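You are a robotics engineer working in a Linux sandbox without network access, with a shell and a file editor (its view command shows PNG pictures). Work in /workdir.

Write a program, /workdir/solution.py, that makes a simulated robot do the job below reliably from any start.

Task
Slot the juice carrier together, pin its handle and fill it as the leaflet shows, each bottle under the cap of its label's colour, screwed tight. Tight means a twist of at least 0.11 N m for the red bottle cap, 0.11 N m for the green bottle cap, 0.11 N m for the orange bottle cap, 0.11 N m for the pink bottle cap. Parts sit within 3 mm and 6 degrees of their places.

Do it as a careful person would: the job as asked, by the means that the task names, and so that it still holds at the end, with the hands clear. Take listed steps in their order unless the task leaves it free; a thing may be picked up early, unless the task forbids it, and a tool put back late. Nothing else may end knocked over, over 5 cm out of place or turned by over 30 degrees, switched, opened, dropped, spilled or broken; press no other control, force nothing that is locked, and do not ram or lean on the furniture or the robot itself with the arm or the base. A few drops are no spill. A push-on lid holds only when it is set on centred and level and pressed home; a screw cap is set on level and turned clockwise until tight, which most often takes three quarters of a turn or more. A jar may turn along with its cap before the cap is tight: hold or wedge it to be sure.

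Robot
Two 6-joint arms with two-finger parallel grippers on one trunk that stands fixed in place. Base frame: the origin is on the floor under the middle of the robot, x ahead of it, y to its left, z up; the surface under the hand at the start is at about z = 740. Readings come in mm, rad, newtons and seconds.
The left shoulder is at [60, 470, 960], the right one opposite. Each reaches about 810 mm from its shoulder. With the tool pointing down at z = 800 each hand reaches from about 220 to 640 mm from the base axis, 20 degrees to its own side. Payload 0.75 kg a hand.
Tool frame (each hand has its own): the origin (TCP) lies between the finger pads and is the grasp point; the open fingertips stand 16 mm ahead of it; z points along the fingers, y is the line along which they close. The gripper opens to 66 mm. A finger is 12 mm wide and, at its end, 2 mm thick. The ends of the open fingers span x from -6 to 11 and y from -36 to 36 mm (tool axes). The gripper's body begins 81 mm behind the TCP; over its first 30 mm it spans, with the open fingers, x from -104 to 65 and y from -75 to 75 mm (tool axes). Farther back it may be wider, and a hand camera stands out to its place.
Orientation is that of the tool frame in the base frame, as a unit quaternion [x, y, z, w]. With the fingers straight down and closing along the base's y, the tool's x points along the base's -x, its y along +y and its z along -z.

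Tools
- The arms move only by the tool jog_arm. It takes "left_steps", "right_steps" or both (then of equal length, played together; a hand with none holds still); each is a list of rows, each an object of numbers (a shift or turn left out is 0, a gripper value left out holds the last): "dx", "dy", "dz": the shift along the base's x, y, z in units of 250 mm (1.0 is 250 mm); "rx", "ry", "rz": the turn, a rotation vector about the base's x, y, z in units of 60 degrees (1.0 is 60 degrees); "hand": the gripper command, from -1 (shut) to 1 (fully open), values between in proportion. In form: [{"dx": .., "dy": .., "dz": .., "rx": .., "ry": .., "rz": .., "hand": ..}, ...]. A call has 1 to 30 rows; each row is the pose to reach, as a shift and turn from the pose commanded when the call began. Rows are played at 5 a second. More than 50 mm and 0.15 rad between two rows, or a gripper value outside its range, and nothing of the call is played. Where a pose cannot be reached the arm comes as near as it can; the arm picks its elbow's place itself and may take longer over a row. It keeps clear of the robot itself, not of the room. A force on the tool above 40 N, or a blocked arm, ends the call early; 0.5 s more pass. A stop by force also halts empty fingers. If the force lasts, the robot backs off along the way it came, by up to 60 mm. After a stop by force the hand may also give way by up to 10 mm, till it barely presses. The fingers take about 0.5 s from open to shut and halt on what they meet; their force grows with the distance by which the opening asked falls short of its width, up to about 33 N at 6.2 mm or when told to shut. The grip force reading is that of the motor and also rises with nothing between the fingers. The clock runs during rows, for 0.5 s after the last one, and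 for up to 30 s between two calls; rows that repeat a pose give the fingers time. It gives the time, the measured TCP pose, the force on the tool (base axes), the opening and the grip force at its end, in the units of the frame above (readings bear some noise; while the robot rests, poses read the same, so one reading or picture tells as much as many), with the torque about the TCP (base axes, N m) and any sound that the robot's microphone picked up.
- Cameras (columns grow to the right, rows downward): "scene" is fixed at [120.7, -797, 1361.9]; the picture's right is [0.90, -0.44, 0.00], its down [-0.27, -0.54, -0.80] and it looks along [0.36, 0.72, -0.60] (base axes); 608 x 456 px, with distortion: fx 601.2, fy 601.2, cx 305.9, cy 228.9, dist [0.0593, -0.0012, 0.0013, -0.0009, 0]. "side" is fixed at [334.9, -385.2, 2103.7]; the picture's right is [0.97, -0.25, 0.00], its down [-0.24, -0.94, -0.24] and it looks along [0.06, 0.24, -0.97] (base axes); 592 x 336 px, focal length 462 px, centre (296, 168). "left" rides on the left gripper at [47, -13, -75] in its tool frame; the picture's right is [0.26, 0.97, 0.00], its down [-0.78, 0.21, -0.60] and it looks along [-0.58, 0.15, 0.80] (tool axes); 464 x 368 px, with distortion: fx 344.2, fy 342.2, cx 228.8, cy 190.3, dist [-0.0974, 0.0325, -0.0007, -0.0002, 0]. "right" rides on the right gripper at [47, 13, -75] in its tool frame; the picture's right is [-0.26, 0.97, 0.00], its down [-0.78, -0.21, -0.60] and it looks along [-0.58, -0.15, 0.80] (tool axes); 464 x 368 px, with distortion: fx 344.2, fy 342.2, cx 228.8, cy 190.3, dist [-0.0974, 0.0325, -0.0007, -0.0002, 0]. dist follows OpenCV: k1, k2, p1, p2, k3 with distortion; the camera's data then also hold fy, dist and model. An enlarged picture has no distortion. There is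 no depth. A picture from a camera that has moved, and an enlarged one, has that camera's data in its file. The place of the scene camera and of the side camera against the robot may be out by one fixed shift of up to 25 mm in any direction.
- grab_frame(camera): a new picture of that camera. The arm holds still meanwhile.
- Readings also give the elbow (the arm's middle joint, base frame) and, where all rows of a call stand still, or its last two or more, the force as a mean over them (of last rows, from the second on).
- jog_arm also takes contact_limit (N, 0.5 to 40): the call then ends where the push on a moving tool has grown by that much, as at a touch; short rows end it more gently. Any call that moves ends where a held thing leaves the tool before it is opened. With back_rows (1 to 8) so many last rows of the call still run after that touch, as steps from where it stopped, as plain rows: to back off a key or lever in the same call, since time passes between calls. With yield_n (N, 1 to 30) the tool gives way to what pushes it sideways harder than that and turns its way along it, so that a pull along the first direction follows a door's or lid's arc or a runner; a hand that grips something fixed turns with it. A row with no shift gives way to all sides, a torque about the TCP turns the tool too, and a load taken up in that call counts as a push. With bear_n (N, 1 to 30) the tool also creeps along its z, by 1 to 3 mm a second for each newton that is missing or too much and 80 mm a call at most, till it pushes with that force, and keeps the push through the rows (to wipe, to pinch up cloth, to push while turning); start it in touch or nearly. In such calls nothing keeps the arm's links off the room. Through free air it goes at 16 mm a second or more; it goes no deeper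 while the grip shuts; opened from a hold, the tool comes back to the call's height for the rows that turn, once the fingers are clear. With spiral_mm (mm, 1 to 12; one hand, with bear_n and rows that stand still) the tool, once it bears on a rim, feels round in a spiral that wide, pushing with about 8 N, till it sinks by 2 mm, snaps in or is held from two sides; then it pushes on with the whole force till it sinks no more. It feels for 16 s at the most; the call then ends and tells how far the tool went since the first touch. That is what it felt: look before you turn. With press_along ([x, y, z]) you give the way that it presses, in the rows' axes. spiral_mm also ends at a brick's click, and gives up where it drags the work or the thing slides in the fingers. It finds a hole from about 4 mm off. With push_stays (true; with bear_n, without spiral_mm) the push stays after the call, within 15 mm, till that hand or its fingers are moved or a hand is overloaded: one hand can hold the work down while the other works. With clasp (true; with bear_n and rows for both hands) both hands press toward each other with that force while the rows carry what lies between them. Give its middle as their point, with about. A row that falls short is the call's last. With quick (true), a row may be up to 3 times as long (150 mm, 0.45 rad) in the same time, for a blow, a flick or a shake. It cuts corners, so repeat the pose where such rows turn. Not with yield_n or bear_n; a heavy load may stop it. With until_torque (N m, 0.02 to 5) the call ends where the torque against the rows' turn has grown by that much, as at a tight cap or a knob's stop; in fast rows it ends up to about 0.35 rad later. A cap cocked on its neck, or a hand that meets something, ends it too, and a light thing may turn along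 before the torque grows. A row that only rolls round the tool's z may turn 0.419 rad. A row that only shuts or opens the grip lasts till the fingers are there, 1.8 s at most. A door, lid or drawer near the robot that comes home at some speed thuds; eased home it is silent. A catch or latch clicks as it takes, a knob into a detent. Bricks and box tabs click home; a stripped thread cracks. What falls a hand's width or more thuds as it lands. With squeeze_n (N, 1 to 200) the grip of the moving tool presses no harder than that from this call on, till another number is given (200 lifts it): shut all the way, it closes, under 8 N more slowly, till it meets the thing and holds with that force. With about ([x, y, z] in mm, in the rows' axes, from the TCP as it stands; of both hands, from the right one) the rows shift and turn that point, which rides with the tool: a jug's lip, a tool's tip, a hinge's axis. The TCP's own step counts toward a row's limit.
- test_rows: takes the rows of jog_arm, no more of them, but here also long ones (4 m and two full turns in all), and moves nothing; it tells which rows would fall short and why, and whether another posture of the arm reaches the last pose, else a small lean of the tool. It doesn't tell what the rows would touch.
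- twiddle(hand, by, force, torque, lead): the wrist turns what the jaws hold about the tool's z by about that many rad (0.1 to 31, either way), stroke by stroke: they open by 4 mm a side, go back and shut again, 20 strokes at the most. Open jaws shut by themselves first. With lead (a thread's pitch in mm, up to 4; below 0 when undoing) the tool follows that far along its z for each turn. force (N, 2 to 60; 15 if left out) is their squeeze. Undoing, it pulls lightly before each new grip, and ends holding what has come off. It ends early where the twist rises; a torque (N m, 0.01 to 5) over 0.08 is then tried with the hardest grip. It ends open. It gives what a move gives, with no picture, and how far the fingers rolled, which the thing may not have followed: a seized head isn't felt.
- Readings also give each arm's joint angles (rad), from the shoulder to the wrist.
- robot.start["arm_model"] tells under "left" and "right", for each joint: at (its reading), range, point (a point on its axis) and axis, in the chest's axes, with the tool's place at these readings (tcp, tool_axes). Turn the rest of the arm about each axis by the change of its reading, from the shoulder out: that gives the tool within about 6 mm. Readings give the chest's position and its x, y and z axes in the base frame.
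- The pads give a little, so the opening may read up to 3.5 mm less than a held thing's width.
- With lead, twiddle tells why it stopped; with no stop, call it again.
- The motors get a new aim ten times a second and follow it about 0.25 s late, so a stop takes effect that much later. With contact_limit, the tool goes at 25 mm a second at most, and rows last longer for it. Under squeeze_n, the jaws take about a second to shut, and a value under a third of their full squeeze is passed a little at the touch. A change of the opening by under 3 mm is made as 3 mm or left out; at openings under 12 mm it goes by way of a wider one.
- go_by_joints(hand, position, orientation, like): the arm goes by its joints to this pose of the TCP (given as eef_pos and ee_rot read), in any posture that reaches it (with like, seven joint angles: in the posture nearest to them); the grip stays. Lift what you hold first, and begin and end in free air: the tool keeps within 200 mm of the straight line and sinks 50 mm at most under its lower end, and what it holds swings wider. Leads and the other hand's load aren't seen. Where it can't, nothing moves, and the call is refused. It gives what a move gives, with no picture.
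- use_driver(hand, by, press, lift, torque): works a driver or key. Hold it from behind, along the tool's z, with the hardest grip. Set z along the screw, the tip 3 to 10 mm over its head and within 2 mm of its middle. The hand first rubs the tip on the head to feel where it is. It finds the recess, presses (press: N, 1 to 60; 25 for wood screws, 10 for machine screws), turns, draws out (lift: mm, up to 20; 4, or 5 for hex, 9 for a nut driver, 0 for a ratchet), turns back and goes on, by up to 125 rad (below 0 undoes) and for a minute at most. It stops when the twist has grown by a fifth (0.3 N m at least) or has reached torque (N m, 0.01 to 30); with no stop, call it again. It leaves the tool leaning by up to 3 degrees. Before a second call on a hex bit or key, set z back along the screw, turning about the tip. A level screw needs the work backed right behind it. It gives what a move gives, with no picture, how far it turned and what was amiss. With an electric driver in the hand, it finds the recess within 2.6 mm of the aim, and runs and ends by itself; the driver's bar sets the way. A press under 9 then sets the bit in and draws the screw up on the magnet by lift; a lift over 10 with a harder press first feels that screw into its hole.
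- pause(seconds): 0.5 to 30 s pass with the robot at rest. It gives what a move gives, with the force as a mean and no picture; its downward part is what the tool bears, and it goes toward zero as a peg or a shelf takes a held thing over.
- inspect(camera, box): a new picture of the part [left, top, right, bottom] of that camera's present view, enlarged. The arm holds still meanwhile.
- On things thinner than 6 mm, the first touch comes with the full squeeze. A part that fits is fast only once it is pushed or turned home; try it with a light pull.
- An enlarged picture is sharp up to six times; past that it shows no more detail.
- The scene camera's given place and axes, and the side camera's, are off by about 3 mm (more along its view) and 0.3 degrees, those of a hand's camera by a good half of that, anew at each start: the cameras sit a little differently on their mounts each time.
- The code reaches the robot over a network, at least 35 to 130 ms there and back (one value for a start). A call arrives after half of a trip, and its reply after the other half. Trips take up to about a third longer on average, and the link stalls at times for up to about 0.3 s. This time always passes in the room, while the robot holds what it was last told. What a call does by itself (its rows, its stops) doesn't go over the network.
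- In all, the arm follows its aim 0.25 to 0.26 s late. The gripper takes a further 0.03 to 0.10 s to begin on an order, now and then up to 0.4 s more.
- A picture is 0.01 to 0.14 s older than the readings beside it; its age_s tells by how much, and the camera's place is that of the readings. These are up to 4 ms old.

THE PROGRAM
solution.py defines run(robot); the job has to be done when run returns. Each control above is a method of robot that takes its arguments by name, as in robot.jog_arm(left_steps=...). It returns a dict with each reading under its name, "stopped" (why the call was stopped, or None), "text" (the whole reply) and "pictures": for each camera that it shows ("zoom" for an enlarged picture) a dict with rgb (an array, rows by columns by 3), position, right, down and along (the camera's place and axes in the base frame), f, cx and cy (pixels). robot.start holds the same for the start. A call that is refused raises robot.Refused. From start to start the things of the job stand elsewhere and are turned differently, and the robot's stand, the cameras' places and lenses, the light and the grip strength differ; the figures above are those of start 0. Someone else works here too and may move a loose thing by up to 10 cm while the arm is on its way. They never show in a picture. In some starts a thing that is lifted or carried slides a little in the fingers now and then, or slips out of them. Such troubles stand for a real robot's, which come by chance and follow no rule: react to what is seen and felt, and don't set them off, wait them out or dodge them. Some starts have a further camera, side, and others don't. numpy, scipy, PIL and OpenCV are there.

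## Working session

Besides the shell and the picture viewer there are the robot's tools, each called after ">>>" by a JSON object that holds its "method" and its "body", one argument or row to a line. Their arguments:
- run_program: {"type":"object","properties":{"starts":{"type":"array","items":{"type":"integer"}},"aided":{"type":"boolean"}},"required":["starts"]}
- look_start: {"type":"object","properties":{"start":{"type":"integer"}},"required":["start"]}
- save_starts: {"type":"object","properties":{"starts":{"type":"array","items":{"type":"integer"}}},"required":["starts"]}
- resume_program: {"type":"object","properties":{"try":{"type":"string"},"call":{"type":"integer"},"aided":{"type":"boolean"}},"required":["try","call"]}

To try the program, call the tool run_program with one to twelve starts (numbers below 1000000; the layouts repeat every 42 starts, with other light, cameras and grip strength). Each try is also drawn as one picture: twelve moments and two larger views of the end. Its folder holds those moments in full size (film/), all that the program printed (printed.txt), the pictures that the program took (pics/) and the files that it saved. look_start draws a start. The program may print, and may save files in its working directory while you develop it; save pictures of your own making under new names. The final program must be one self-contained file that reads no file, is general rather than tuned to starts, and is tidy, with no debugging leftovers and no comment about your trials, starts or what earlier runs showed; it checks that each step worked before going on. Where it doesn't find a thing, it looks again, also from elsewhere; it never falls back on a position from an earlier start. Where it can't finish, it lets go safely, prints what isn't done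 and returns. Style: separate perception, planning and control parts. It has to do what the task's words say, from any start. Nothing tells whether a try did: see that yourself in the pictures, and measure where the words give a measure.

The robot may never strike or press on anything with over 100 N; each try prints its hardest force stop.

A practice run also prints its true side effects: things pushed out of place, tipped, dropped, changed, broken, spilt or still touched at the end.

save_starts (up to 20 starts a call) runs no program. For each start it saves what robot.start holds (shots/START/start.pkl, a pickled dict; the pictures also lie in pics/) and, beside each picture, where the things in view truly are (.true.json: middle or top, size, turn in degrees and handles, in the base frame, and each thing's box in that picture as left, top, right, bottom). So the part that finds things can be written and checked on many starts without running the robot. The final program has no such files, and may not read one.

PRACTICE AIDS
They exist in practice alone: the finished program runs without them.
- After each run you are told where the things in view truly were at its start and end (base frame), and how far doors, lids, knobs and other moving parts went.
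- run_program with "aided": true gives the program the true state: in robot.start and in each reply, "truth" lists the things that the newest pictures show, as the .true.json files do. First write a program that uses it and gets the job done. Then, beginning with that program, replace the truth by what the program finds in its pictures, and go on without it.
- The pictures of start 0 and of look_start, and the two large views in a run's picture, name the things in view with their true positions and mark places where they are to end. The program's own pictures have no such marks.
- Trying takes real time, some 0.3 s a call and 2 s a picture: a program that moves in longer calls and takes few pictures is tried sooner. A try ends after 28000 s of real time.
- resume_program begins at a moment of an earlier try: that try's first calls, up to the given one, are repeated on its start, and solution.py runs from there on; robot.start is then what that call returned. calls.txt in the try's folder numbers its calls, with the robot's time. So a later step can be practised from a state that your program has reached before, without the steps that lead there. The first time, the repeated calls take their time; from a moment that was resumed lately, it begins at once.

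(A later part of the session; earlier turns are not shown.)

```bash
cd /workdir && cat src/c_vision.py
```

```text
from b_models import *
# ======================================================================== perception: pictures


def spread(mm, degrees):
    """Expected error of a pose, per axis of a twist."""
    return np.r_[np.broadcast_to(mm, 3), np.broadcast_to(degrees, 3) * DEG]


def hidden(points, eye, hulls):
    """Which points have a solid between them and the eye."""
    out = np.zeros(len(points), bool)
    sights = eye - points
    lengths = np.linalg.norm(sights, axis=1)
    for hull in hulls:
        offset = hull.centre - points
        along = np.clip((offset * sights).sum(1) / lengths, 0, lengths)
        near = np.flatnonzero(~out & ((offset ** 2).sum(1) - along ** 2 < hull.radius ** 2))
        if len(near):
            depth = -(points[near] @ hull.planes[:, :3].T + hull.planes[:, 3] + .2)
            rate = sights[near] @ hull.planes[:, :3].T
            t = depth / np.where(np.abs(rate) < 1e-9, 1e-9, rate)
            entering = rate <= -1e-9
            out[near] = np.where(entering, t, 0).max(1).clip(0) < np.where(entering, 1, t).min(1).clip(None, 1)
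    return out


# Colours after white balance: range of hue (degrees), of saturation, and of value against the table's.
COLOURS = [('red', (-7, 9), (.2, 1), (.1, 9)), ('pink', (-40, -8), (.2, 1), (.3, 9)),
           ('orange', (20, 34), (.56, 1), (.4, 9)), ('orange', (17, 29), (.3, 1), (1.06, 9)),
           ('green', (50, 135), (.2, 1), (.2, 9)), ('brown', (13, 26), (.2, .6), (.15, 1.1)),
           ('wood', (27, 42), (.18, .54), (.2, 9)), ('plain', (-999, 999), (-1, .16), (.55, 9)),
           ('vivid', (-999, 999), (.3, 1), (.25, 9))]


class View:
    """One picture, the pose of its camera, and the solids of the robot in front of it."""

    def __init__(self, picture, camera, joints=None):
        self.camera, self.joints, self.white, self.posture = camera, joints, None, {}
        self.rgb = np.ascontiguousarray(picture['rgb'][..., :3])
        self.size = np.array(self.rgb.shape[1::-1])
        self.f = np.array([picture['f'], picture.get('fy') or picture['f']])
        self.c = np.array([picture['cx'], picture['cy']]) - .5
        self.dist = np.zeros(5) if picture.get('dist') is None else np.array(picture['dist'], float)
        U, _, V = np.linalg.svd(np.c_[picture['right'], picture['down'], picture['along']])
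        self.given = self.T = pose(U @ V, picture['position'])
        self.blockers = []
        self.doubt = spread(.3, .1)
        self.image = cv2.GaussianBlur(np.log(self.rgb.astype(np.float32) + 20), (0, 0), .6)
        self._directions, self._hsv, self._colours = None, None, {}

    def project(self, points):
        """Pixels of points given in the camera's frame."""
        u = points[..., :2] / np.maximum(points[..., 2:], 1e-3)
        k1, k2, p1, p2, k3 = self.dist
        x, y = u[..., :1].clip(-2, 2), u[..., 1:].clip(-2, 2)
        r = np.minimum(x * x + y * y, 1.5)
        skew = np.concatenate([2 * p1 * x * y + p2 * (r + 2 * x * x), p1 * (r + 2 * y * y) + 2 * p2 * x * y], -1)
        return (u * (1 + r * (k1 + r * (k2 + r * k3))) + skew) * self.f + self.c

    def pixels(self, points):
        return self.project(apply(inv(self.T), points))

    def inside(self, pixels, border=3):
        return ((pixels > border) & (pixels < self.size - 1 - border)).all(-1)

    def scale(self, point):
        """Pixels per mm at a point."""
        return self.f[0] / max(apply(inv(self.T), point)[2], 20)

    def sees(self, points, others=()):
        local = apply(inv(self.T), points)
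        ok = self.inside(self.project(local)) & (local[:, 2] > 5)
        ok[ok] = ~hidden(points[ok], self.T[:3, 3], list(others) + self.blockers)
        return ok

    def marks(self, shape, T, others=()):
        """The marks of a shape, in its own frame, that the picture should show."""
        eye = apply(inv(T), self.T[:3, 3])
        marks = shape.marks(eye)
        sight = unit(eye - marks[:, :3])
        marks = marks[np.maximum((sight * marks[:, 6:9]).sum(1), (sight * marks[:, 9:12]).sum(1)) > 0]
        marks = marks[~hidden(marks[:, :3], eye, shape.hulls)]
        return marks[self.sees(apply(T, marks[:, :3]), others)]

    def normals(self, marks, T):
        """Pixels of marks and the picture's directions across them; T leads into the camera's frame."""
        points = apply(T, marks[:, :3])
        pixels = self.project(points)
        along = unit(self.project(points + .1 * marks[:, 3:6] @ T[:3, :3].T) - pixels)
        return pixels, along[:, ::-1] * [-1, 1]

    def edges_near(self, pixels, normals, radius):
        """Offsets and trust of the four strongest edges across each mark."""
        t = np.arange(-radius - 1, radius + 1.01, .5)
        profile = 0
        for aside in (-1.5, 0, 1.5):
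            grid = (pixels + aside * normals[:, ::-1] * [-1, 1])[:, None] + t[:, None] * normals[:, None]
            profile = profile + cv2.remap(self.image, grid.astype(np.float32), None, cv2.INTER_LINEAR,
                                          borderMode=cv2.BORDER_REPLICATE) / 3
        change = profile[:, 2:] - profile[:, :-2]
        grey = change.mean(2)
        g = np.sqrt(grey ** 2 + 4 * ((change - grey[..., None]) ** 2).mean(2))
        before, here, after = g[:, :-2], g[:, 1:-1], g[:, 2:]
        peak = (here > before) & (here >= after)
        offset = np.where(peak, t[2:-2] + .25 * (before - after) / np.minimum(before - 2 * here + after, -1e-9), 0)
        best = np.argsort(-here * peak, 1)[:, :4]
        strength = np.take_along_axis(here * peak, best, 1)
        trust = strength ** 2 / (strength ** 2 + .04 ** 2) * np.sqrt(strength / (strength[:, :1] + 1e-6))
        return np.take_along_axis(offset, best, 1), trust

    def blocked(self):
        """Mask of the pixels that the robot covers."""
        mask = np.zeros(self.rgb.shape[:2], np.uint8)
        for hull in self.blockers:
            points = apply(inv(self.T), hull.points)
            points = points[(points[:, 2] > 5) & (np.abs(points[:, :2]).max(1) < 4 * points[:, 2])]
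            if len(points) > 2:
                outline = cv2.convexHull(self.project(points).clip(-9999, 9999).astype(np.int32))
                cv2.fillConvexPoly(mask, outline, 1)
        return cv2.dilate(mask, np.ones((11, 11))) > 0

    def balance(self):
        """The colour of the grey table in this picture."""
        if self.white is None:
            high, low = self.rgb.max(2), self.rgb.min(2)
            grey = (high - low < .25 * high) & (high > .6 * np.percentile(high, 80))
            self.white = np.median(self.rgb[grey], 0) if grey.any() else np.full(3, 128)
        return self.white

    def colour(self, name, points):
        """How well the picture has a colour at each of the points, from 0 to 1."""
        if self._hsv is None:
            rgb = cv2.GaussianBlur(self.rgb.astype(np.float32), (0, 0), .8) / self.balance()
            hue, saturation, value = cv2.split(cv2.cvtColor(np.float32(rgb), cv2.COLOR_RGB2HSV))
            self._hsv = np.float16([wrap(hue - 90, 360) + 90, saturation * value / (value + .1), value])
        if name not in self._colours:
            fits = [[(np.minimum(channel - low, high - channel) / soft + .5).clip(0, 1)
                     for channel, (low, high), soft in zip(np.float32(self._hsv), ranges, (4, .08, .15))]
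                    for colour, *ranges in COLOURS if colour == name]
            self._colours[name] = np.uint8(255 * np.min(fits, 1).max(0) + .5)
        return sample(self._colours[name], self.pixels(points)) / 255

    def directions(self, blur):
        """For eight directions, how near each pixel is to an edge that faces that way."""
        if self._directions is None:
            gx, gy = (cv2.Sobel(self.image, cv2.CV_32F, dx, 1 - dx, scale=1 / 8) for dx in (1, 0))

            def product(a, b):
                return 4 * (a * b).mean(2) - 3 * a.mean(2) * b.mean(2)

            xx, yy, xy = product(gx, gx), product(gy, gy), product(gx, gy)
            cosine, sine = np.array([xx - yy, 2 * xy]) / (xx + yy + .03 ** 2)
            self._directions = [np.uint8(255 * (cosine * np.cos(a) + sine * np.sin(a)).clip(0, 1) ** 2 + .5)
                                for a in np.arange(8) * np.pi / 4]
        blocked, kernel = self.blocked(), np.ones((2 * int(blur / 2) + 1,) * 2)
        maps = np.array([cv2.GaussianBlur(np.float32(cv2.dilate(m, kernel)), (0, 0), blur) for m in self._directions])
        maps -= maps[:, ~blocked].mean() if not blocked.all() else 0
        maps[:, blocked] = 0
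        return maps


def sample(image, pixels, layer=None):
    """Values of a map at pixels, nought outside it."""
    height, width = image.shape[-2:]
    x, y = np.moveaxis(np.rint(pixels.clip(-1, 9999)).astype(int), -1, 0)
    inside = (x >= 0) & (y >= 0) & (x < width) & (y < height)
    index = (y.clip(0, height - 1), x.clip(0, width - 1))
    return inside * image[index if layer is None else (layer,) + index]


def seek(views, shape, T, axes, others=(), pivot=np.zeros(3)):
    """The pose whose edges the pictures bear out best; axes holds the values to try per axis of a twist."""
    offsets = np.array(list(itertools.product(*[np.atleast_1d(a) for a in axes])), float)
    turns = Rotation.from_rotvec(offsets[:, 3:]).as_matrix()
    step = max([np.diff(a).min() for a in axes[:3] if np.size(a) > 1] + [1.0])
    score = np.zeros(len(offsets))
    for view in views:
        marks = view.marks(shape, T, others)
        if len(marks) < 8:
            continue
        marks = marks[::len(marks) // 150 + 1]
        into = inv(view.T) @ T
        normals = view.normals(marks, into)[1]
        layers = np.rint(np.arctan2(normals[:, 1], normals[:, 0]) / (np.pi / 8)).astype(int) % 8
        maps = view.directions(np.clip(.5 * step * view.scale(T[:3, 3]), 1, 8))
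        for rows in np.array_split(np.arange(len(offsets)), len(offsets) // 2000 + 1):
            points = (marks[:, :3] - pivot) @ turns[rows].transpose(0, 2, 1) + offsets[rows, None, :3] + pivot
            score[rows] += sample(maps, view.project(apply(into, points)), layers) @ marks[:, 12]
    return T @ shift(pivot) @ twist(offsets[score.argmax()]) @ shift(-pivot)


def steps(reach, step):
    count = int(np.ceil(reach / step))
    return np.arange(-count, count + 1) * step


class Fit:
    """One shape to be fitted: its pose, how far that may be out, and how well it then matches."""

    def __init__(self, shape, T, doubt, seen_by=None):
        self.shape, self.T, self.doubt, self.seen_by = shape, T, doubt, seen_by
        self.match, self.count, self.covariance = 0.0, 0, np.diag(doubt ** 2)


def align(views, fits, others=(), reach=3.0):
    """Moves shapes and cameras, each within its doubt, till the edges match; reach is in mm."""
    doubts = np.concatenate([item.doubt for item in fits + views])
    starts = [item.T for item in fits + views]
    x = np.zeros(len(doubts))
    for share in (1, .6, .35, .2, .1):
        solids = [[h.moved(fit.T) for h in fit.shape.hulls] for fit in fits]
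        pairs = []
        for (i, fit), (j, view) in itertools.product(enumerate(fits), enumerate(views, len(fits))):
            if fit.seen_by is None or view in fit.seen_by:
                rest = [h for k, hulls in enumerate(solids) if k != i for h in hulls]
                marks = view.marks(fit.shape, fit.T, rest + list(others))
                if len(marks):
                    pixels, normals = view.normals(marks, inv(view.T) @ fit.T)
                    scale = view.scale(apply(fit.T, marks[:, :3].mean(0)))
                    radius = np.ceil(np.clip(reach * share * scale, max(2, .5 * scale), 30))
                    pairs.append((i, j, marks, pixels, normals, radius, scale,
                                  *view.edges_near(pixels, normals, radius)))
        for _ in range(3):
            H, b = np.eye(len(x)), -x
            matched = np.zeros((len(fits), 2))
            for i, j, marks, pixels, normals, radius, scale, offsets, trust in pairs:
                fit, view = fits[i], views[j - len(fits)]
                T = inv(view.T) @ fit.T
                points = apply(T, marks[:, :3])
                misses = offsets - ((view.project(points) - pixels) * normals).sum(1, keepdims=True)
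                belief = trust * np.exp(-.5 * (misses / (radius / 3)) ** 2)
                belief /= belief.sum(1, keepdims=True) + .1
                weight = belief.sum(1)
                miss = (belief * misses).sum(1) / (weight + 1e-9)
                matched[i] += (weight > .5) @ marks[:, 12], marks[:, 12].sum()
                weight = weight * marks[:, 12] / (1.2 ** 2 + (.5 * scale) ** 2)
                g = normals * view.f
                g = np.c_[g, -(g * points[:, :2]).sum(1) / points[:, 2]] / points[:, 2:]
                own = g @ T[:3, :3]
                index = np.r_[6 * i:6 * i + 6, 6 * j:6 * j + 6]
                J = np.c_[own, np.cross(marks[:, :3], own), -g, -np.cross(points, g)] * doubts[index]
                H[np.ix_(index, index)] += J.T @ (J * weight[:, None])
                b[index] += J.T @ (weight * miss)
            x = x + np.linalg.solve(H, b)
            for item, start, change in zip(fits + views, starts, (x * doubts).reshape(-1, 6)):
                item.T = start @ twist(change)
    covariance = np.linalg.inv(H) * np.outer(doubts, doubts)
    for i, fit in enumerate(fits):
        fit.count = matched[i, 1]
        fit.match = matched[i, 0] / max(fit.count, 10)
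        fit.covariance = covariance[6 * i:6 * i + 6, 6 * i:6 * i + 6]
    for view, start in zip(views, starts[len(fits):]):
        view.T = start


class Calibration:
    """Errors of the arms and true places of the cameras, found from sightings of the carrier's floor."""

    ARM_DOUBT = np.r_[.02, .008, .008, .045, .03, .045, spread([5, 5, 3], [.3, .3, .01]), spread(1.3, .2)]
    FIXED_DOUBT = spread(15, .35)

    def __init__(self):
        self.reset()

    def reset(self):
        self.errors = {side: np.zeros(18) for side in SIDES}
        self.chains = dict(NOMINAL)
        self.place, self.sightings = None, []       # the floor's x, y and yaw

    def forget(self, camera):
        self.sightings = [sighting for sighting in self.sightings if sighting[0] != camera]

    def camera_pose(self, camera, given, joints):
        """Where a camera truly is: a fixed one from its given pose, a hand's from the arm's joints."""
        if camera not in SIDES:
            return given @ twist(self.errors.setdefault(camera, np.zeros(6)))
        return self.chains[camera].tool(joints) @ self.chains[camera].mount

    def count(self, camera):
        return sum(sighting[0] == camera for sighting in self.sightings)

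    def add(self, view, fit):
        """Notes a free fit of the floor."""
        noise = spread(.35, .12) if view.camera in SIDES else spread(.2, .05)
        root = np.linalg.cholesky(np.linalg.inv(fit.covariance + np.diag(noise ** 2))).T
        self.sightings.append((view.camera, view.given, view.joints, inv(view.T) @ fit.T, root))

    def solve(self, rounds=4):
        """Robust least squares; returns how far each sighting is from agreeing, in sigmas."""
        cameras = list(self.errors)
        starts = dict(zip(cameras, np.cumsum([0] + [len(self.errors[c]) for c in cameras])))
        prior = np.concatenate([self.ARM_DOUBT if c in SIDES else self.FIXED_DOUBT for c in cameras])
        size = len(prior) + 3
        for _ in range(rounds):
            H, b, misses = np.eye(size) * 1e-5, np.zeros(size), []
            H[:len(prior), :len(prior)] += np.diag(prior ** -2)
            b[:len(prior)] = -np.concatenate([self.errors[c] for c in cameras]) / prior ** 2
            for camera, given, joints, seen, root in self.sightings:
                C, P = self.camera_pose(camera, given, joints), flat(*self.place)
                motions = motions_of(C, P[:3, 3])
                if camera in SIDES:
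                    chain = self.chains[camera]
                    motions = np.vstack([chain.jacobian(joints, P[:3, 3]).T, motions_of(chain.foot, P[:3, 3]), motions])
                J = np.zeros((size, 6))
                J[starts[camera]:][:len(motions)] = motions
                J[-3:] = -np.eye(6)[[0, 1, 5]]
                J = root @ (J.reshape(-1, 3) @ P[:3, :3]).reshape(size, 6).T
                miss = root @ untwist(inv(P) @ C @ seen)
                misses.append(np.linalg.norm(miss) / 6 ** .5)
                weight = 1 / (1 + (misses[-1] / 3) ** 2)
                H += weight * J.T @ J
                b -= weight * J.T @ miss
            change = np.linalg.solve(H, b)
            for c in cameras:
                self.errors[c] = self.errors[c] + change[starts[c]:][:len(self.errors[c])]
            self.chains.update({side: Chain(side, self.errors[side]) for side in SIDES})
            self.place = self.place + change[-3:]
        return np.array(misses)


def motions_of(frame, point):
    """How a point and its axes move under each of the six twists of a frame that carries it."""
    axes = frame[:3, :3].T
    return np.block([[axes, 0 * axes], [np.cross(axes, point - frame[:3, 3]), axes]])
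```

```bash
cd /workdir && cat src/d_find.py; cat t32.py
```

```text
from c_vision import *
# ======================================================================== perception: finding things

WORK_AREA = ((170, 820), (-600, 420))
# The least share of its edges that a thing has to show.
MATCH = {'floor': .72, 'cross': .65, 'side': .65, 'handle': .65, 'pin': .55, 'bottle': .5, 'cap': .5}


def grid(xs, ys, step, yaws=(0,)):
    """Places (x, y, yaw) all over a rectangle."""
    axes = [np.arange(low, high + .01, step) for low, high in (xs, ys)]
    return np.stack(np.meshgrid(*axes, yaws, indexing='ij'), -1).reshape(-1, 3)


def around(T, reach):
    return [(centre - reach, centre + reach) for centre in T[:2, 3]]


def mirrored(*points):
    return [(x * s, y * t, z) for x, y, z in points for s in (1, -1) for t in (1, -1)]


def both_sides(*points):
    return [(x, y * s, z) for x, y, z in points for s in (1, -1)]


def template(kind, colour=None):
    """Patches of (colour, weight, points) that tell a thing; round things face the camera with their x."""
    return {
        'floor': [('brown', 1, [(26, 0, DECK)] + mirrored((88, 54, DECK), (26, 54, DECK), (66, 25, DECK))),
                  ('brown', -1, mirrored((118, 30, DECK), (70, 86, DECK), (20, 86, DECK)))],
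        'rack': [('red', .6, [(0, 34, 45)] + [(x, y, 52) for x in (-50, 0, 50) for y in (17, 51)]),
                 ('wood', .2, [(x, y, 60) for x in (-26, 26) for y in (-85, -51, -17)]),
                 ('wood', .2, [(x, 85, z) for x, z in ((-50, 80), (50, 80), (0, 90), (0, 135))]),
                 ('red', -.5, [(x, y, 50) for x in (-85, 85) for y in (17, 51)])],
        'bottle': [(colour, 1, [(16, 0, 72), (19, 0, 63), (19, 0, 10)] + both_sides((10, 11, 72), (13, 13, 62))),
                   (colour, -.5, both_sides((0, 28, 30), (0, 28, 65)) + [(32, 0, 0)]),
                   ('vivid', -.7, [(0, 0, BOTTLE_TOP), (13, 0, 89)])],
        'cap': [(colour, 1, [(0, 0, CAP_TOP)] + mirrored((8, 8, CAP_TOP)) + [(15, 0, 6)]),
                (colour, -1.3, both_sides((0, 23, 8), (18, 18, 0), (-17, 17, CAP_TOP)) + [(-24, 0, CAP_TOP)])],
        'pin': [('red', 1, [(0, 0, 8)] + mirrored((3, 3, 10))),
                ('red', -1.3, both_sides((0, 18, 8), (14, 14, 0), (-14, 14, 16)) + [(-20, 0, 16)])],
        'shaft': [('wood', 1, [(x, 0, 8) for x in (24, 16, 20, 28, 32, 35)]),
                  ('wood', -1, both_sides((20, 8, 8), (30, 8, 8)))],
        'stranger': [('vivid', 1, [(0, 0, z) for z in (50, 10, 30, 70, 85)]),
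                     ('vivid', -.3, both_sides((0, 32, 30), (0, 34, 70)))],
    }[kind]


def patch_points(places, points, eye=None):
    """Points of a patch at each of many places; given an eye, the patch faces it."""
    x, y, yaw = places.T[:, :, None]
    if eye is not None:
        yaw = np.arctan2(eye[1] - y, eye[0] - x)
    u, v, z = np.array(points, float).T
    return np.stack(np.broadcast_arrays(x + u * np.cos(yaw) - v * np.sin(yaw),
                                        y + u * np.sin(yaw) + v * np.cos(yaw), TABLE + z), -1)


def votes(views, places, patches, others=(), facing=False, sceptic=.7):
    """How well the colours at each place bear a template out, over the views that show the place."""
    def colours(view, rows, colour, points):
        return view.colour(colour, patch_points(places[rows], points, view.T[:3, 3] if facing else None)).mean(1)

    everywhere, (colour, _, points) = np.arange(len(places)), patches[0]
    hints = sum(colours(view, everywhere, colour, points[:1]) for view in views)
    rows = np.flatnonzero(hints > min(1.2, .2 * len(views)))
    total, count = np.zeros(len(places)), np.full(len(places), sceptic)
    for view in views:
        first = patch_points(places[rows], points[:1], view.T[:3, 3] if facing else None)[:, 0]
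        seen = rows[view.sees(first, others)]
        total[seen] += sum(weight * colours(view, seen, name, patch) for name, weight, patch in patches)
        count[seen] += 1
    return total / count


def peaks(places, scores, least, apart, most):
    """The best places that lie apart from each other, with their scores."""
    found, scores = [], scores.copy()
    while len(found) < most and len(scores) and scores.max() > least:
        best = scores.argmax()
        found.append((places[best], scores[best]))
        scores[np.linalg.norm(places[:, :2] - places[best, :2], axis=1) < apart] = -1
    return found


def solids(things, but=()):
    return [hull for thing in things if thing not in but for hull in thing.hulls()]


def levelled(thing, T):
    """The pose of a thing that stands upright on what it stood on before."""
    return flat(*T[:2, 3], yaw_of(T), thing.T[2, 3])


def resting(thing, T):
    """The pose of a thing that was seen at rest; only a board can rest askew."""
    return T if thing.kind in BOARDS else levelled(thing, T)


def refine(views, thing, others, reach=4.0):
    """Fits a thing that stands on the table to the edges near it; returns how well it matches."""
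    turns = 0 if thing.kind in ROUND else reach * 1.5
    fit = Fit(thing.shape, thing.T, spread([reach, reach, .5], [0, 0, turns]))
    align(views, [fit], others, reach)
    thing.T = levelled(thing, fit.T)
    return fit.match


def best_fitting(views, candidates, others, least):
    """Refines each candidate and gives the one that matches best, or None."""
    matches = [refine(views, thing, others) for thing in candidates]
    return candidates[np.argmax(matches)] if matches and max(matches) > least else None


def nearest_views(views, point, others, count=8):
    """The views that show a point, the sharpest first."""
    return sorted((v for v in views if v.sees(point[None], others)[0]), key=lambda v: -v.scale(point))[:count]


def find_floor(views, area=WORK_AREA, yaws=np.arange(12) * 15 * DEG):
    """Rough pose of the floor by its colour, up to half a turn, or None."""
    places = grid(*area, 10, yaws)
    found = peaks(places, votes(views, places, template('floor'), sceptic=.2), .25, 100, 1)
    return flat(*found[0][0]) if found else None


def fit_floor(view, T):
    """The bare floor, near a pose, as one picture shows it to a camera that may be well out; or None."""
    shape, fits = SHAPES['floor'], []
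    view.doubt = spread(0, 0)
    for rough in (False, True):
        if rough:
            T = find_floor([view], around(T, 110), yaw_of(T) + steps(.25, .08))
            if T is None:
                break
            T = seek([view], shape, T, [steps(24, 4), steps(24, 4), 0, 0, 0, steps(.16, .04)])
        near = T
        for lean in (0, steps(.08, .04)):
            near = seek([view], shape, near, [steps(7.5, 1.5), steps(7.5, 1.5), steps(4, 4), 0, 0, steps(.03, .015)])
            near = seek([view], shape, near, [steps(4.5, 1.5), steps(4.5, 1.5), steps(8, 4), lean, lean, 0])
            fits.append(Fit(shape, near, spread(10, 3)))
            align([view], fits[-1:], reach=4)
            if fits[-1].match > .92:
                return fits[-1]
    return max((fit for fit in fits if fit.match > .6), key=lambda fit: fit.match, default=None)


def label_side(views, T, others):
    """Positive where the floor's bright label is on its -y face, negative where it is on the other."""
    total, count = 0.0, 1.0
    middle = [(x, -68.3, z) for x in np.arange(-24, 37, 4) for z in (5.5, 8, 10.5)]
    ends = [(x * s, -68.3, z) for x in (52, 62, 72, 82) for s in (-1, 1) for z in (5.5, 8, 10.5)]
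    for way, face in ((1, T), (-1, T @ spin(Z * np.pi))):
        for view in views:
            centre = apply(face, middle).mean(0)
            height = -face[:3, 1] @ unit(view.T[:3, 3] - centre) * view.scale(centre) * DECK
            patches = [p[view.sees(p, others)] for p in (apply(face, middle), apply(face, ends))]
            if height > 4 and min(map(len, patches)) > 10:
                label, wood = (np.median(sample(view.image[..., 1], view.pixels(p))) for p in patches)
                weight = min(height / 10, 1)
                total, count = total + weight * way * np.clip((label - wood) / .2 - 1, -1, 1), count + weight
    return total / count


def find_rack(views, others):
    """The rack and its boards in their order, or None."""
    loaded = SHAPES['rack']
    for kind, place in RACK_PLACES:
        loaded = loaded.plus(SHAPES[kind], place)
    places = grid(*WORK_AREA, 12, np.arange(24) * 15 * DEG)
    candidates = []
    for place, _ in peaks(places, votes(views, places, template('rack'), others), .25, 40, 3):
        views = nearest_views(views, np.r_[place[:2], TABLE + 60], others)
        T = seek(views, loaded, flat(*place), [steps(20, 4), steps(20, 4), 0, 0, 0, steps(.2, .04)], others)
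        candidates.append(Thing('rack', T, shape=loaded))
    rack = best_fitting(views, candidates, others, .7)
    return rack and [Thing('rack', rack.T)] + [Thing(kind, rack.T @ place) for kind, place in RACK_PLACES]


def find_leaflet(views, others):
    shape, candidates = SHAPES['leaflet'], []
    for y in (-200, -60, 80, 220):
        T = seek(views, shape, flat(690, y), [steps(150, 10), steps(80, 10), 0, 0, 0, steps(.15, .05)], others)
        T = seek(views, shape, T, [steps(12, 3), steps(12, 3), 0, 0, 0, steps(.04, .02)], others)
        candidates.append(Thing('leaflet', T))
    return best_fitting(views, candidates, others, .6)


def find_table(views, things):
    """The x of the table's front edge and the y of its left edge; where unseen, as far as things stand."""
    corners = np.vstack([apply(thing.T, thing.shape.corners) for thing in things if thing.kind != 'leaflet'])
    (front, _, _), (_, left, _), (x, y, _) = corners.min(0), corners.max(0), np.median(corners, 0)
    edges, others = [], solids(things)
    for axis, places in enumerate([grid((front - 200, front), (y, y), 4),
                                   grid((x, x), (left, left + 200), 4, [-np.pi / 2])]):
        bands = [patch_points(places, [(u, v, 0) for v in np.arange(-200, 201, 40)]) for u in (10, -10)]
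        total, count = 0, 1.0
        for view in views:
            seen = np.all([view.sees(band.reshape(-1, 3), others).reshape(band.shape[:2]) for band in bands], 0)
            inner, outer = (view.colour('plain', band) for band in bands)
            total, count = total + (seen * (inner - outer)).sum(1), count + seen.sum(1)
        score = np.convolve(total / count, np.ones(5) / 5, 'same')
        edges.append(places[score.argmax(), axis] if score.max() > .25 else (front, left)[axis])
    return edges


def find_pin(views, place, others):
    """The pin whose head lies at a place, turned the way that its shaft shows."""
    places = np.c_[np.tile(place[:2], (72, 1)), np.arange(72) * 5 * DEG]
    shaft = votes(views, places, template('shaft'), others)
    candidates = []
    for yaw in places[shaft.argmax(), 2] + np.arange(4) * np.pi / 2:
        T = flat(*place[:2], yaw, TABLE + 8)
        T = seek(views, SHAPES['pin'], T, [steps(4.5, 1.5), steps(4.5, 1.5), 0, 0, 0, steps(.3, .05)], others)
        candidates.append(Thing('pin', T))
    return best_fitting(views, candidates, others, 0)


def find_loose(views, kind, colour, others, area=WORK_AREA):
    """The likeliest bottle, cap or pin that stands on the table within an area, and how sure it is."""
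    places = grid(*area, 4)
    scores = votes(views, places, template(kind, colour), others, True)
    likely = np.flatnonzero(scores > .25)
    for hull in others:
        scores[likely[hull.distance(np.c_[places[likely, :2], np.full(len(likely), TABLE + 8)]) < 7]] = 0
    best = None, 0.0
    for place, score in peaks(places, scores, .25, 25, 3):
        near = nearest_views(views, np.r_[place[:2], TABLE + (70 if kind == 'bottle' else 12)], others, 6)
        thing = find_pin(near, place, others) if kind == 'pin' else Thing(kind, flat(*place), colour)
        sure = score * refine(near, thing, others) if thing and near else 0
        if sure > best[1]:
            best = thing, sure
    return best


def colour_at(views, thing, T, others, sceptic=.01):
    """How well the colours at a place bear a loose thing out."""
    return votes(views, np.r_[T[:2, 3], 0][None], template(thing.kind, thing.colour), others, True, sceptic)[0]


def shows_top(views, cap, T, others):
    """Whether the top of a cap at a pose has the cap's colour."""
    points = apply(T, ring(8, CAP_TOP))
    shares = [view.colour(cap.colour, points[seen]).mean() for view in views if (seen := view.sees(points, others)).any()]
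    note('top colour', *shares)  #dbg
    return max(shares, default=1) > .25


def find_askew(views, board, others):
    """Fits a board that has fallen back into the rack and stands higher at one end, or leans."""
    T = seek(views, board.shape, board.T, [steps(36, 4), steps(4, 4), steps(6, 3) + 4, steps(.2, .1), steps(.24, .06), 0],
             others)
    T = seek(views, board.shape, T, [steps(4, 2), steps(2, 2), steps(4, 2), steps(.08, .04), steps(.04, .02),
                                     steps(.03, .03)], others)
    fit = Fit(board.shape, T, spread(2.5, 2))
    align(views, [fit], others, 3)
    return fit


def locate(views, thing, others, reaches=(4.5, 16)):
    """Fits a thing near where it was last seen, seeking farther only while it matches badly."""
    leans = 1.2 if thing.kind in BOARDS or thing.kind in ROUND and not thing.loose else .3
    doubt = spread([3, 3, 1.2], [leans, leans if thing.kind in ROUND else .3, 0 if thing.kind in ROUND else 2])
    best = None
    for reach in reaches:
        T = thing.T
        for span in [span for span in (reach, 16, 4.5) if span <= reach][reach in (16, 4.5):]:
            step, turn = max(span / 14, min(span / 3, 3)), 0 if thing.kind in ROUND else min(span / 100, .7)
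            turns = steps(turn, step / 90) if reach > 5 else 0
            T = seek(views, thing.shape, T, [steps(span, step), steps(span, step), 0, 0, 0, turns], others)
        fit = Fit(thing.shape, T, doubt)
        align(views, [fit], others, 3)
        if best is None or fit.match > best.match + .04:
            best = fit
        if best.match > MATCH[thing.kind] + (.2 if thing.kind in BOARDS else .15):
            return best
    return max(best, find_askew(views, thing, others), key=lambda fit: fit.match) if thing.kind in BOARDS else best


def find_strangers(views, things):
    """Other upright things, which only have to be kept clear of."""
    places, others = grid(*WORK_AREA, 6), solids(things)
    points = np.c_[places[:, :2], np.full(len(places), TABLE + 12)]
    places = places[np.min([hull.distance(points) for hull in others], 0) > 30]
    scores = votes(views, places, template('stranger'), others, facing=True, sceptic=1.2)
    return [Thing('stranger', flat(*place)) for place, _ in peaks(places, scores, .62, 55, 8)]
import sys,re,glob,json,builtins
sys.path[:0]=['/workdir/src']
builtins.note=lambda *a:None
from e_plan import *
np.set_printoptions(precision=2,suppress=True,linewidth=220)
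def pic(run,n,side):
    calls=[int(l.split()[0]) for l in open(run+'/calls.txt') if 'grab' in l or 'inspect' in l]
    files=sorted((f for f in glob.glob(run+'/pics/*.png') if '/000_' not in f),key=lambda f:int(f.split('/')[-1].split('_')[0]))
    assert len(calls)==len(files)
    f=[f for c,f in zip(calls,files) if c<=n and side in f][-1][:-4]
    p=json.load(open(f+'.json'));p['rgb']=cv2.imread(f+'.png')[:,:,::-1];v=View(p,side);v.T=NOMINAL[side].mount;v.doubt=spread(0,0)
    v.blockers=[h.grown(1) for h in fingers(14.8)];return v
crops=[]
for f in sorted(glob.glob('runs/04[012]*/log.txt')):
    L=open(f).read().split('\n');run=f[:-8]
    for i,l in enumerate(L):
        if l.startswith('pin off'):
            loads=[x for x in L[i::-1] if ' load pin ' in x][:2][::-1];out=[]
            for x in loads:
                n=int(x.split()[1][1:]);side=x.split()[4].split('+')[0];v=pic(run,n,side)
                T=seek([v],SHAPES['pin'],inv(PIN_GRIP),[steps(3,1),steps(1,1),steps(2,1),0,steps(.1,.03),0]) if not out else fit.T
                fit=Fit(SHAPES['pin'],T,spread([1.5,.4,1.2],[1,1.5,1]));align([v],[fit],(),2)
                px=v.pixels(apply(fit.T,[(x,0,1.5) for x in np.arange(17,41,1.)]))
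                out.append(sample(v.image[...,1],px))
                c=px[10].astype(int);im=v.rgb[:,:,::-1].copy()
                for u in np.rint(px).astype(int): im[u[1],u[0]]=(0,255,0)
                crops.append(cv2.resize(np.pad(im,((60,60),(60,60),(0,0)))[c[1]+20:c[1]+100,c[0]+35:c[0]+85],None,fx=2,fy=2,interpolation=cv2.INTER_NEAREST))
            nxt=next((x for x in L[i+1:] if x.startswith(('MISFIT','pin off'))),'')
            dep=[]
            for o in out:
                d=(o[:-3]-o[3:]);k=d.argmax();dep.append((37-(17+k+1.5),round(float(d[k]),2)))
            print(len(crops)//2,run[5:],l[8:26],nxt[7:18],[(float(a),b) for a,b in dep])
while len(crops)%14: crops.append(crops[0]*0)
cv2.imwrite('v/a.jpg',np.vstack([np.hstack(crops[i:i+14]) for i in range(0,len(crops),14)]))
```

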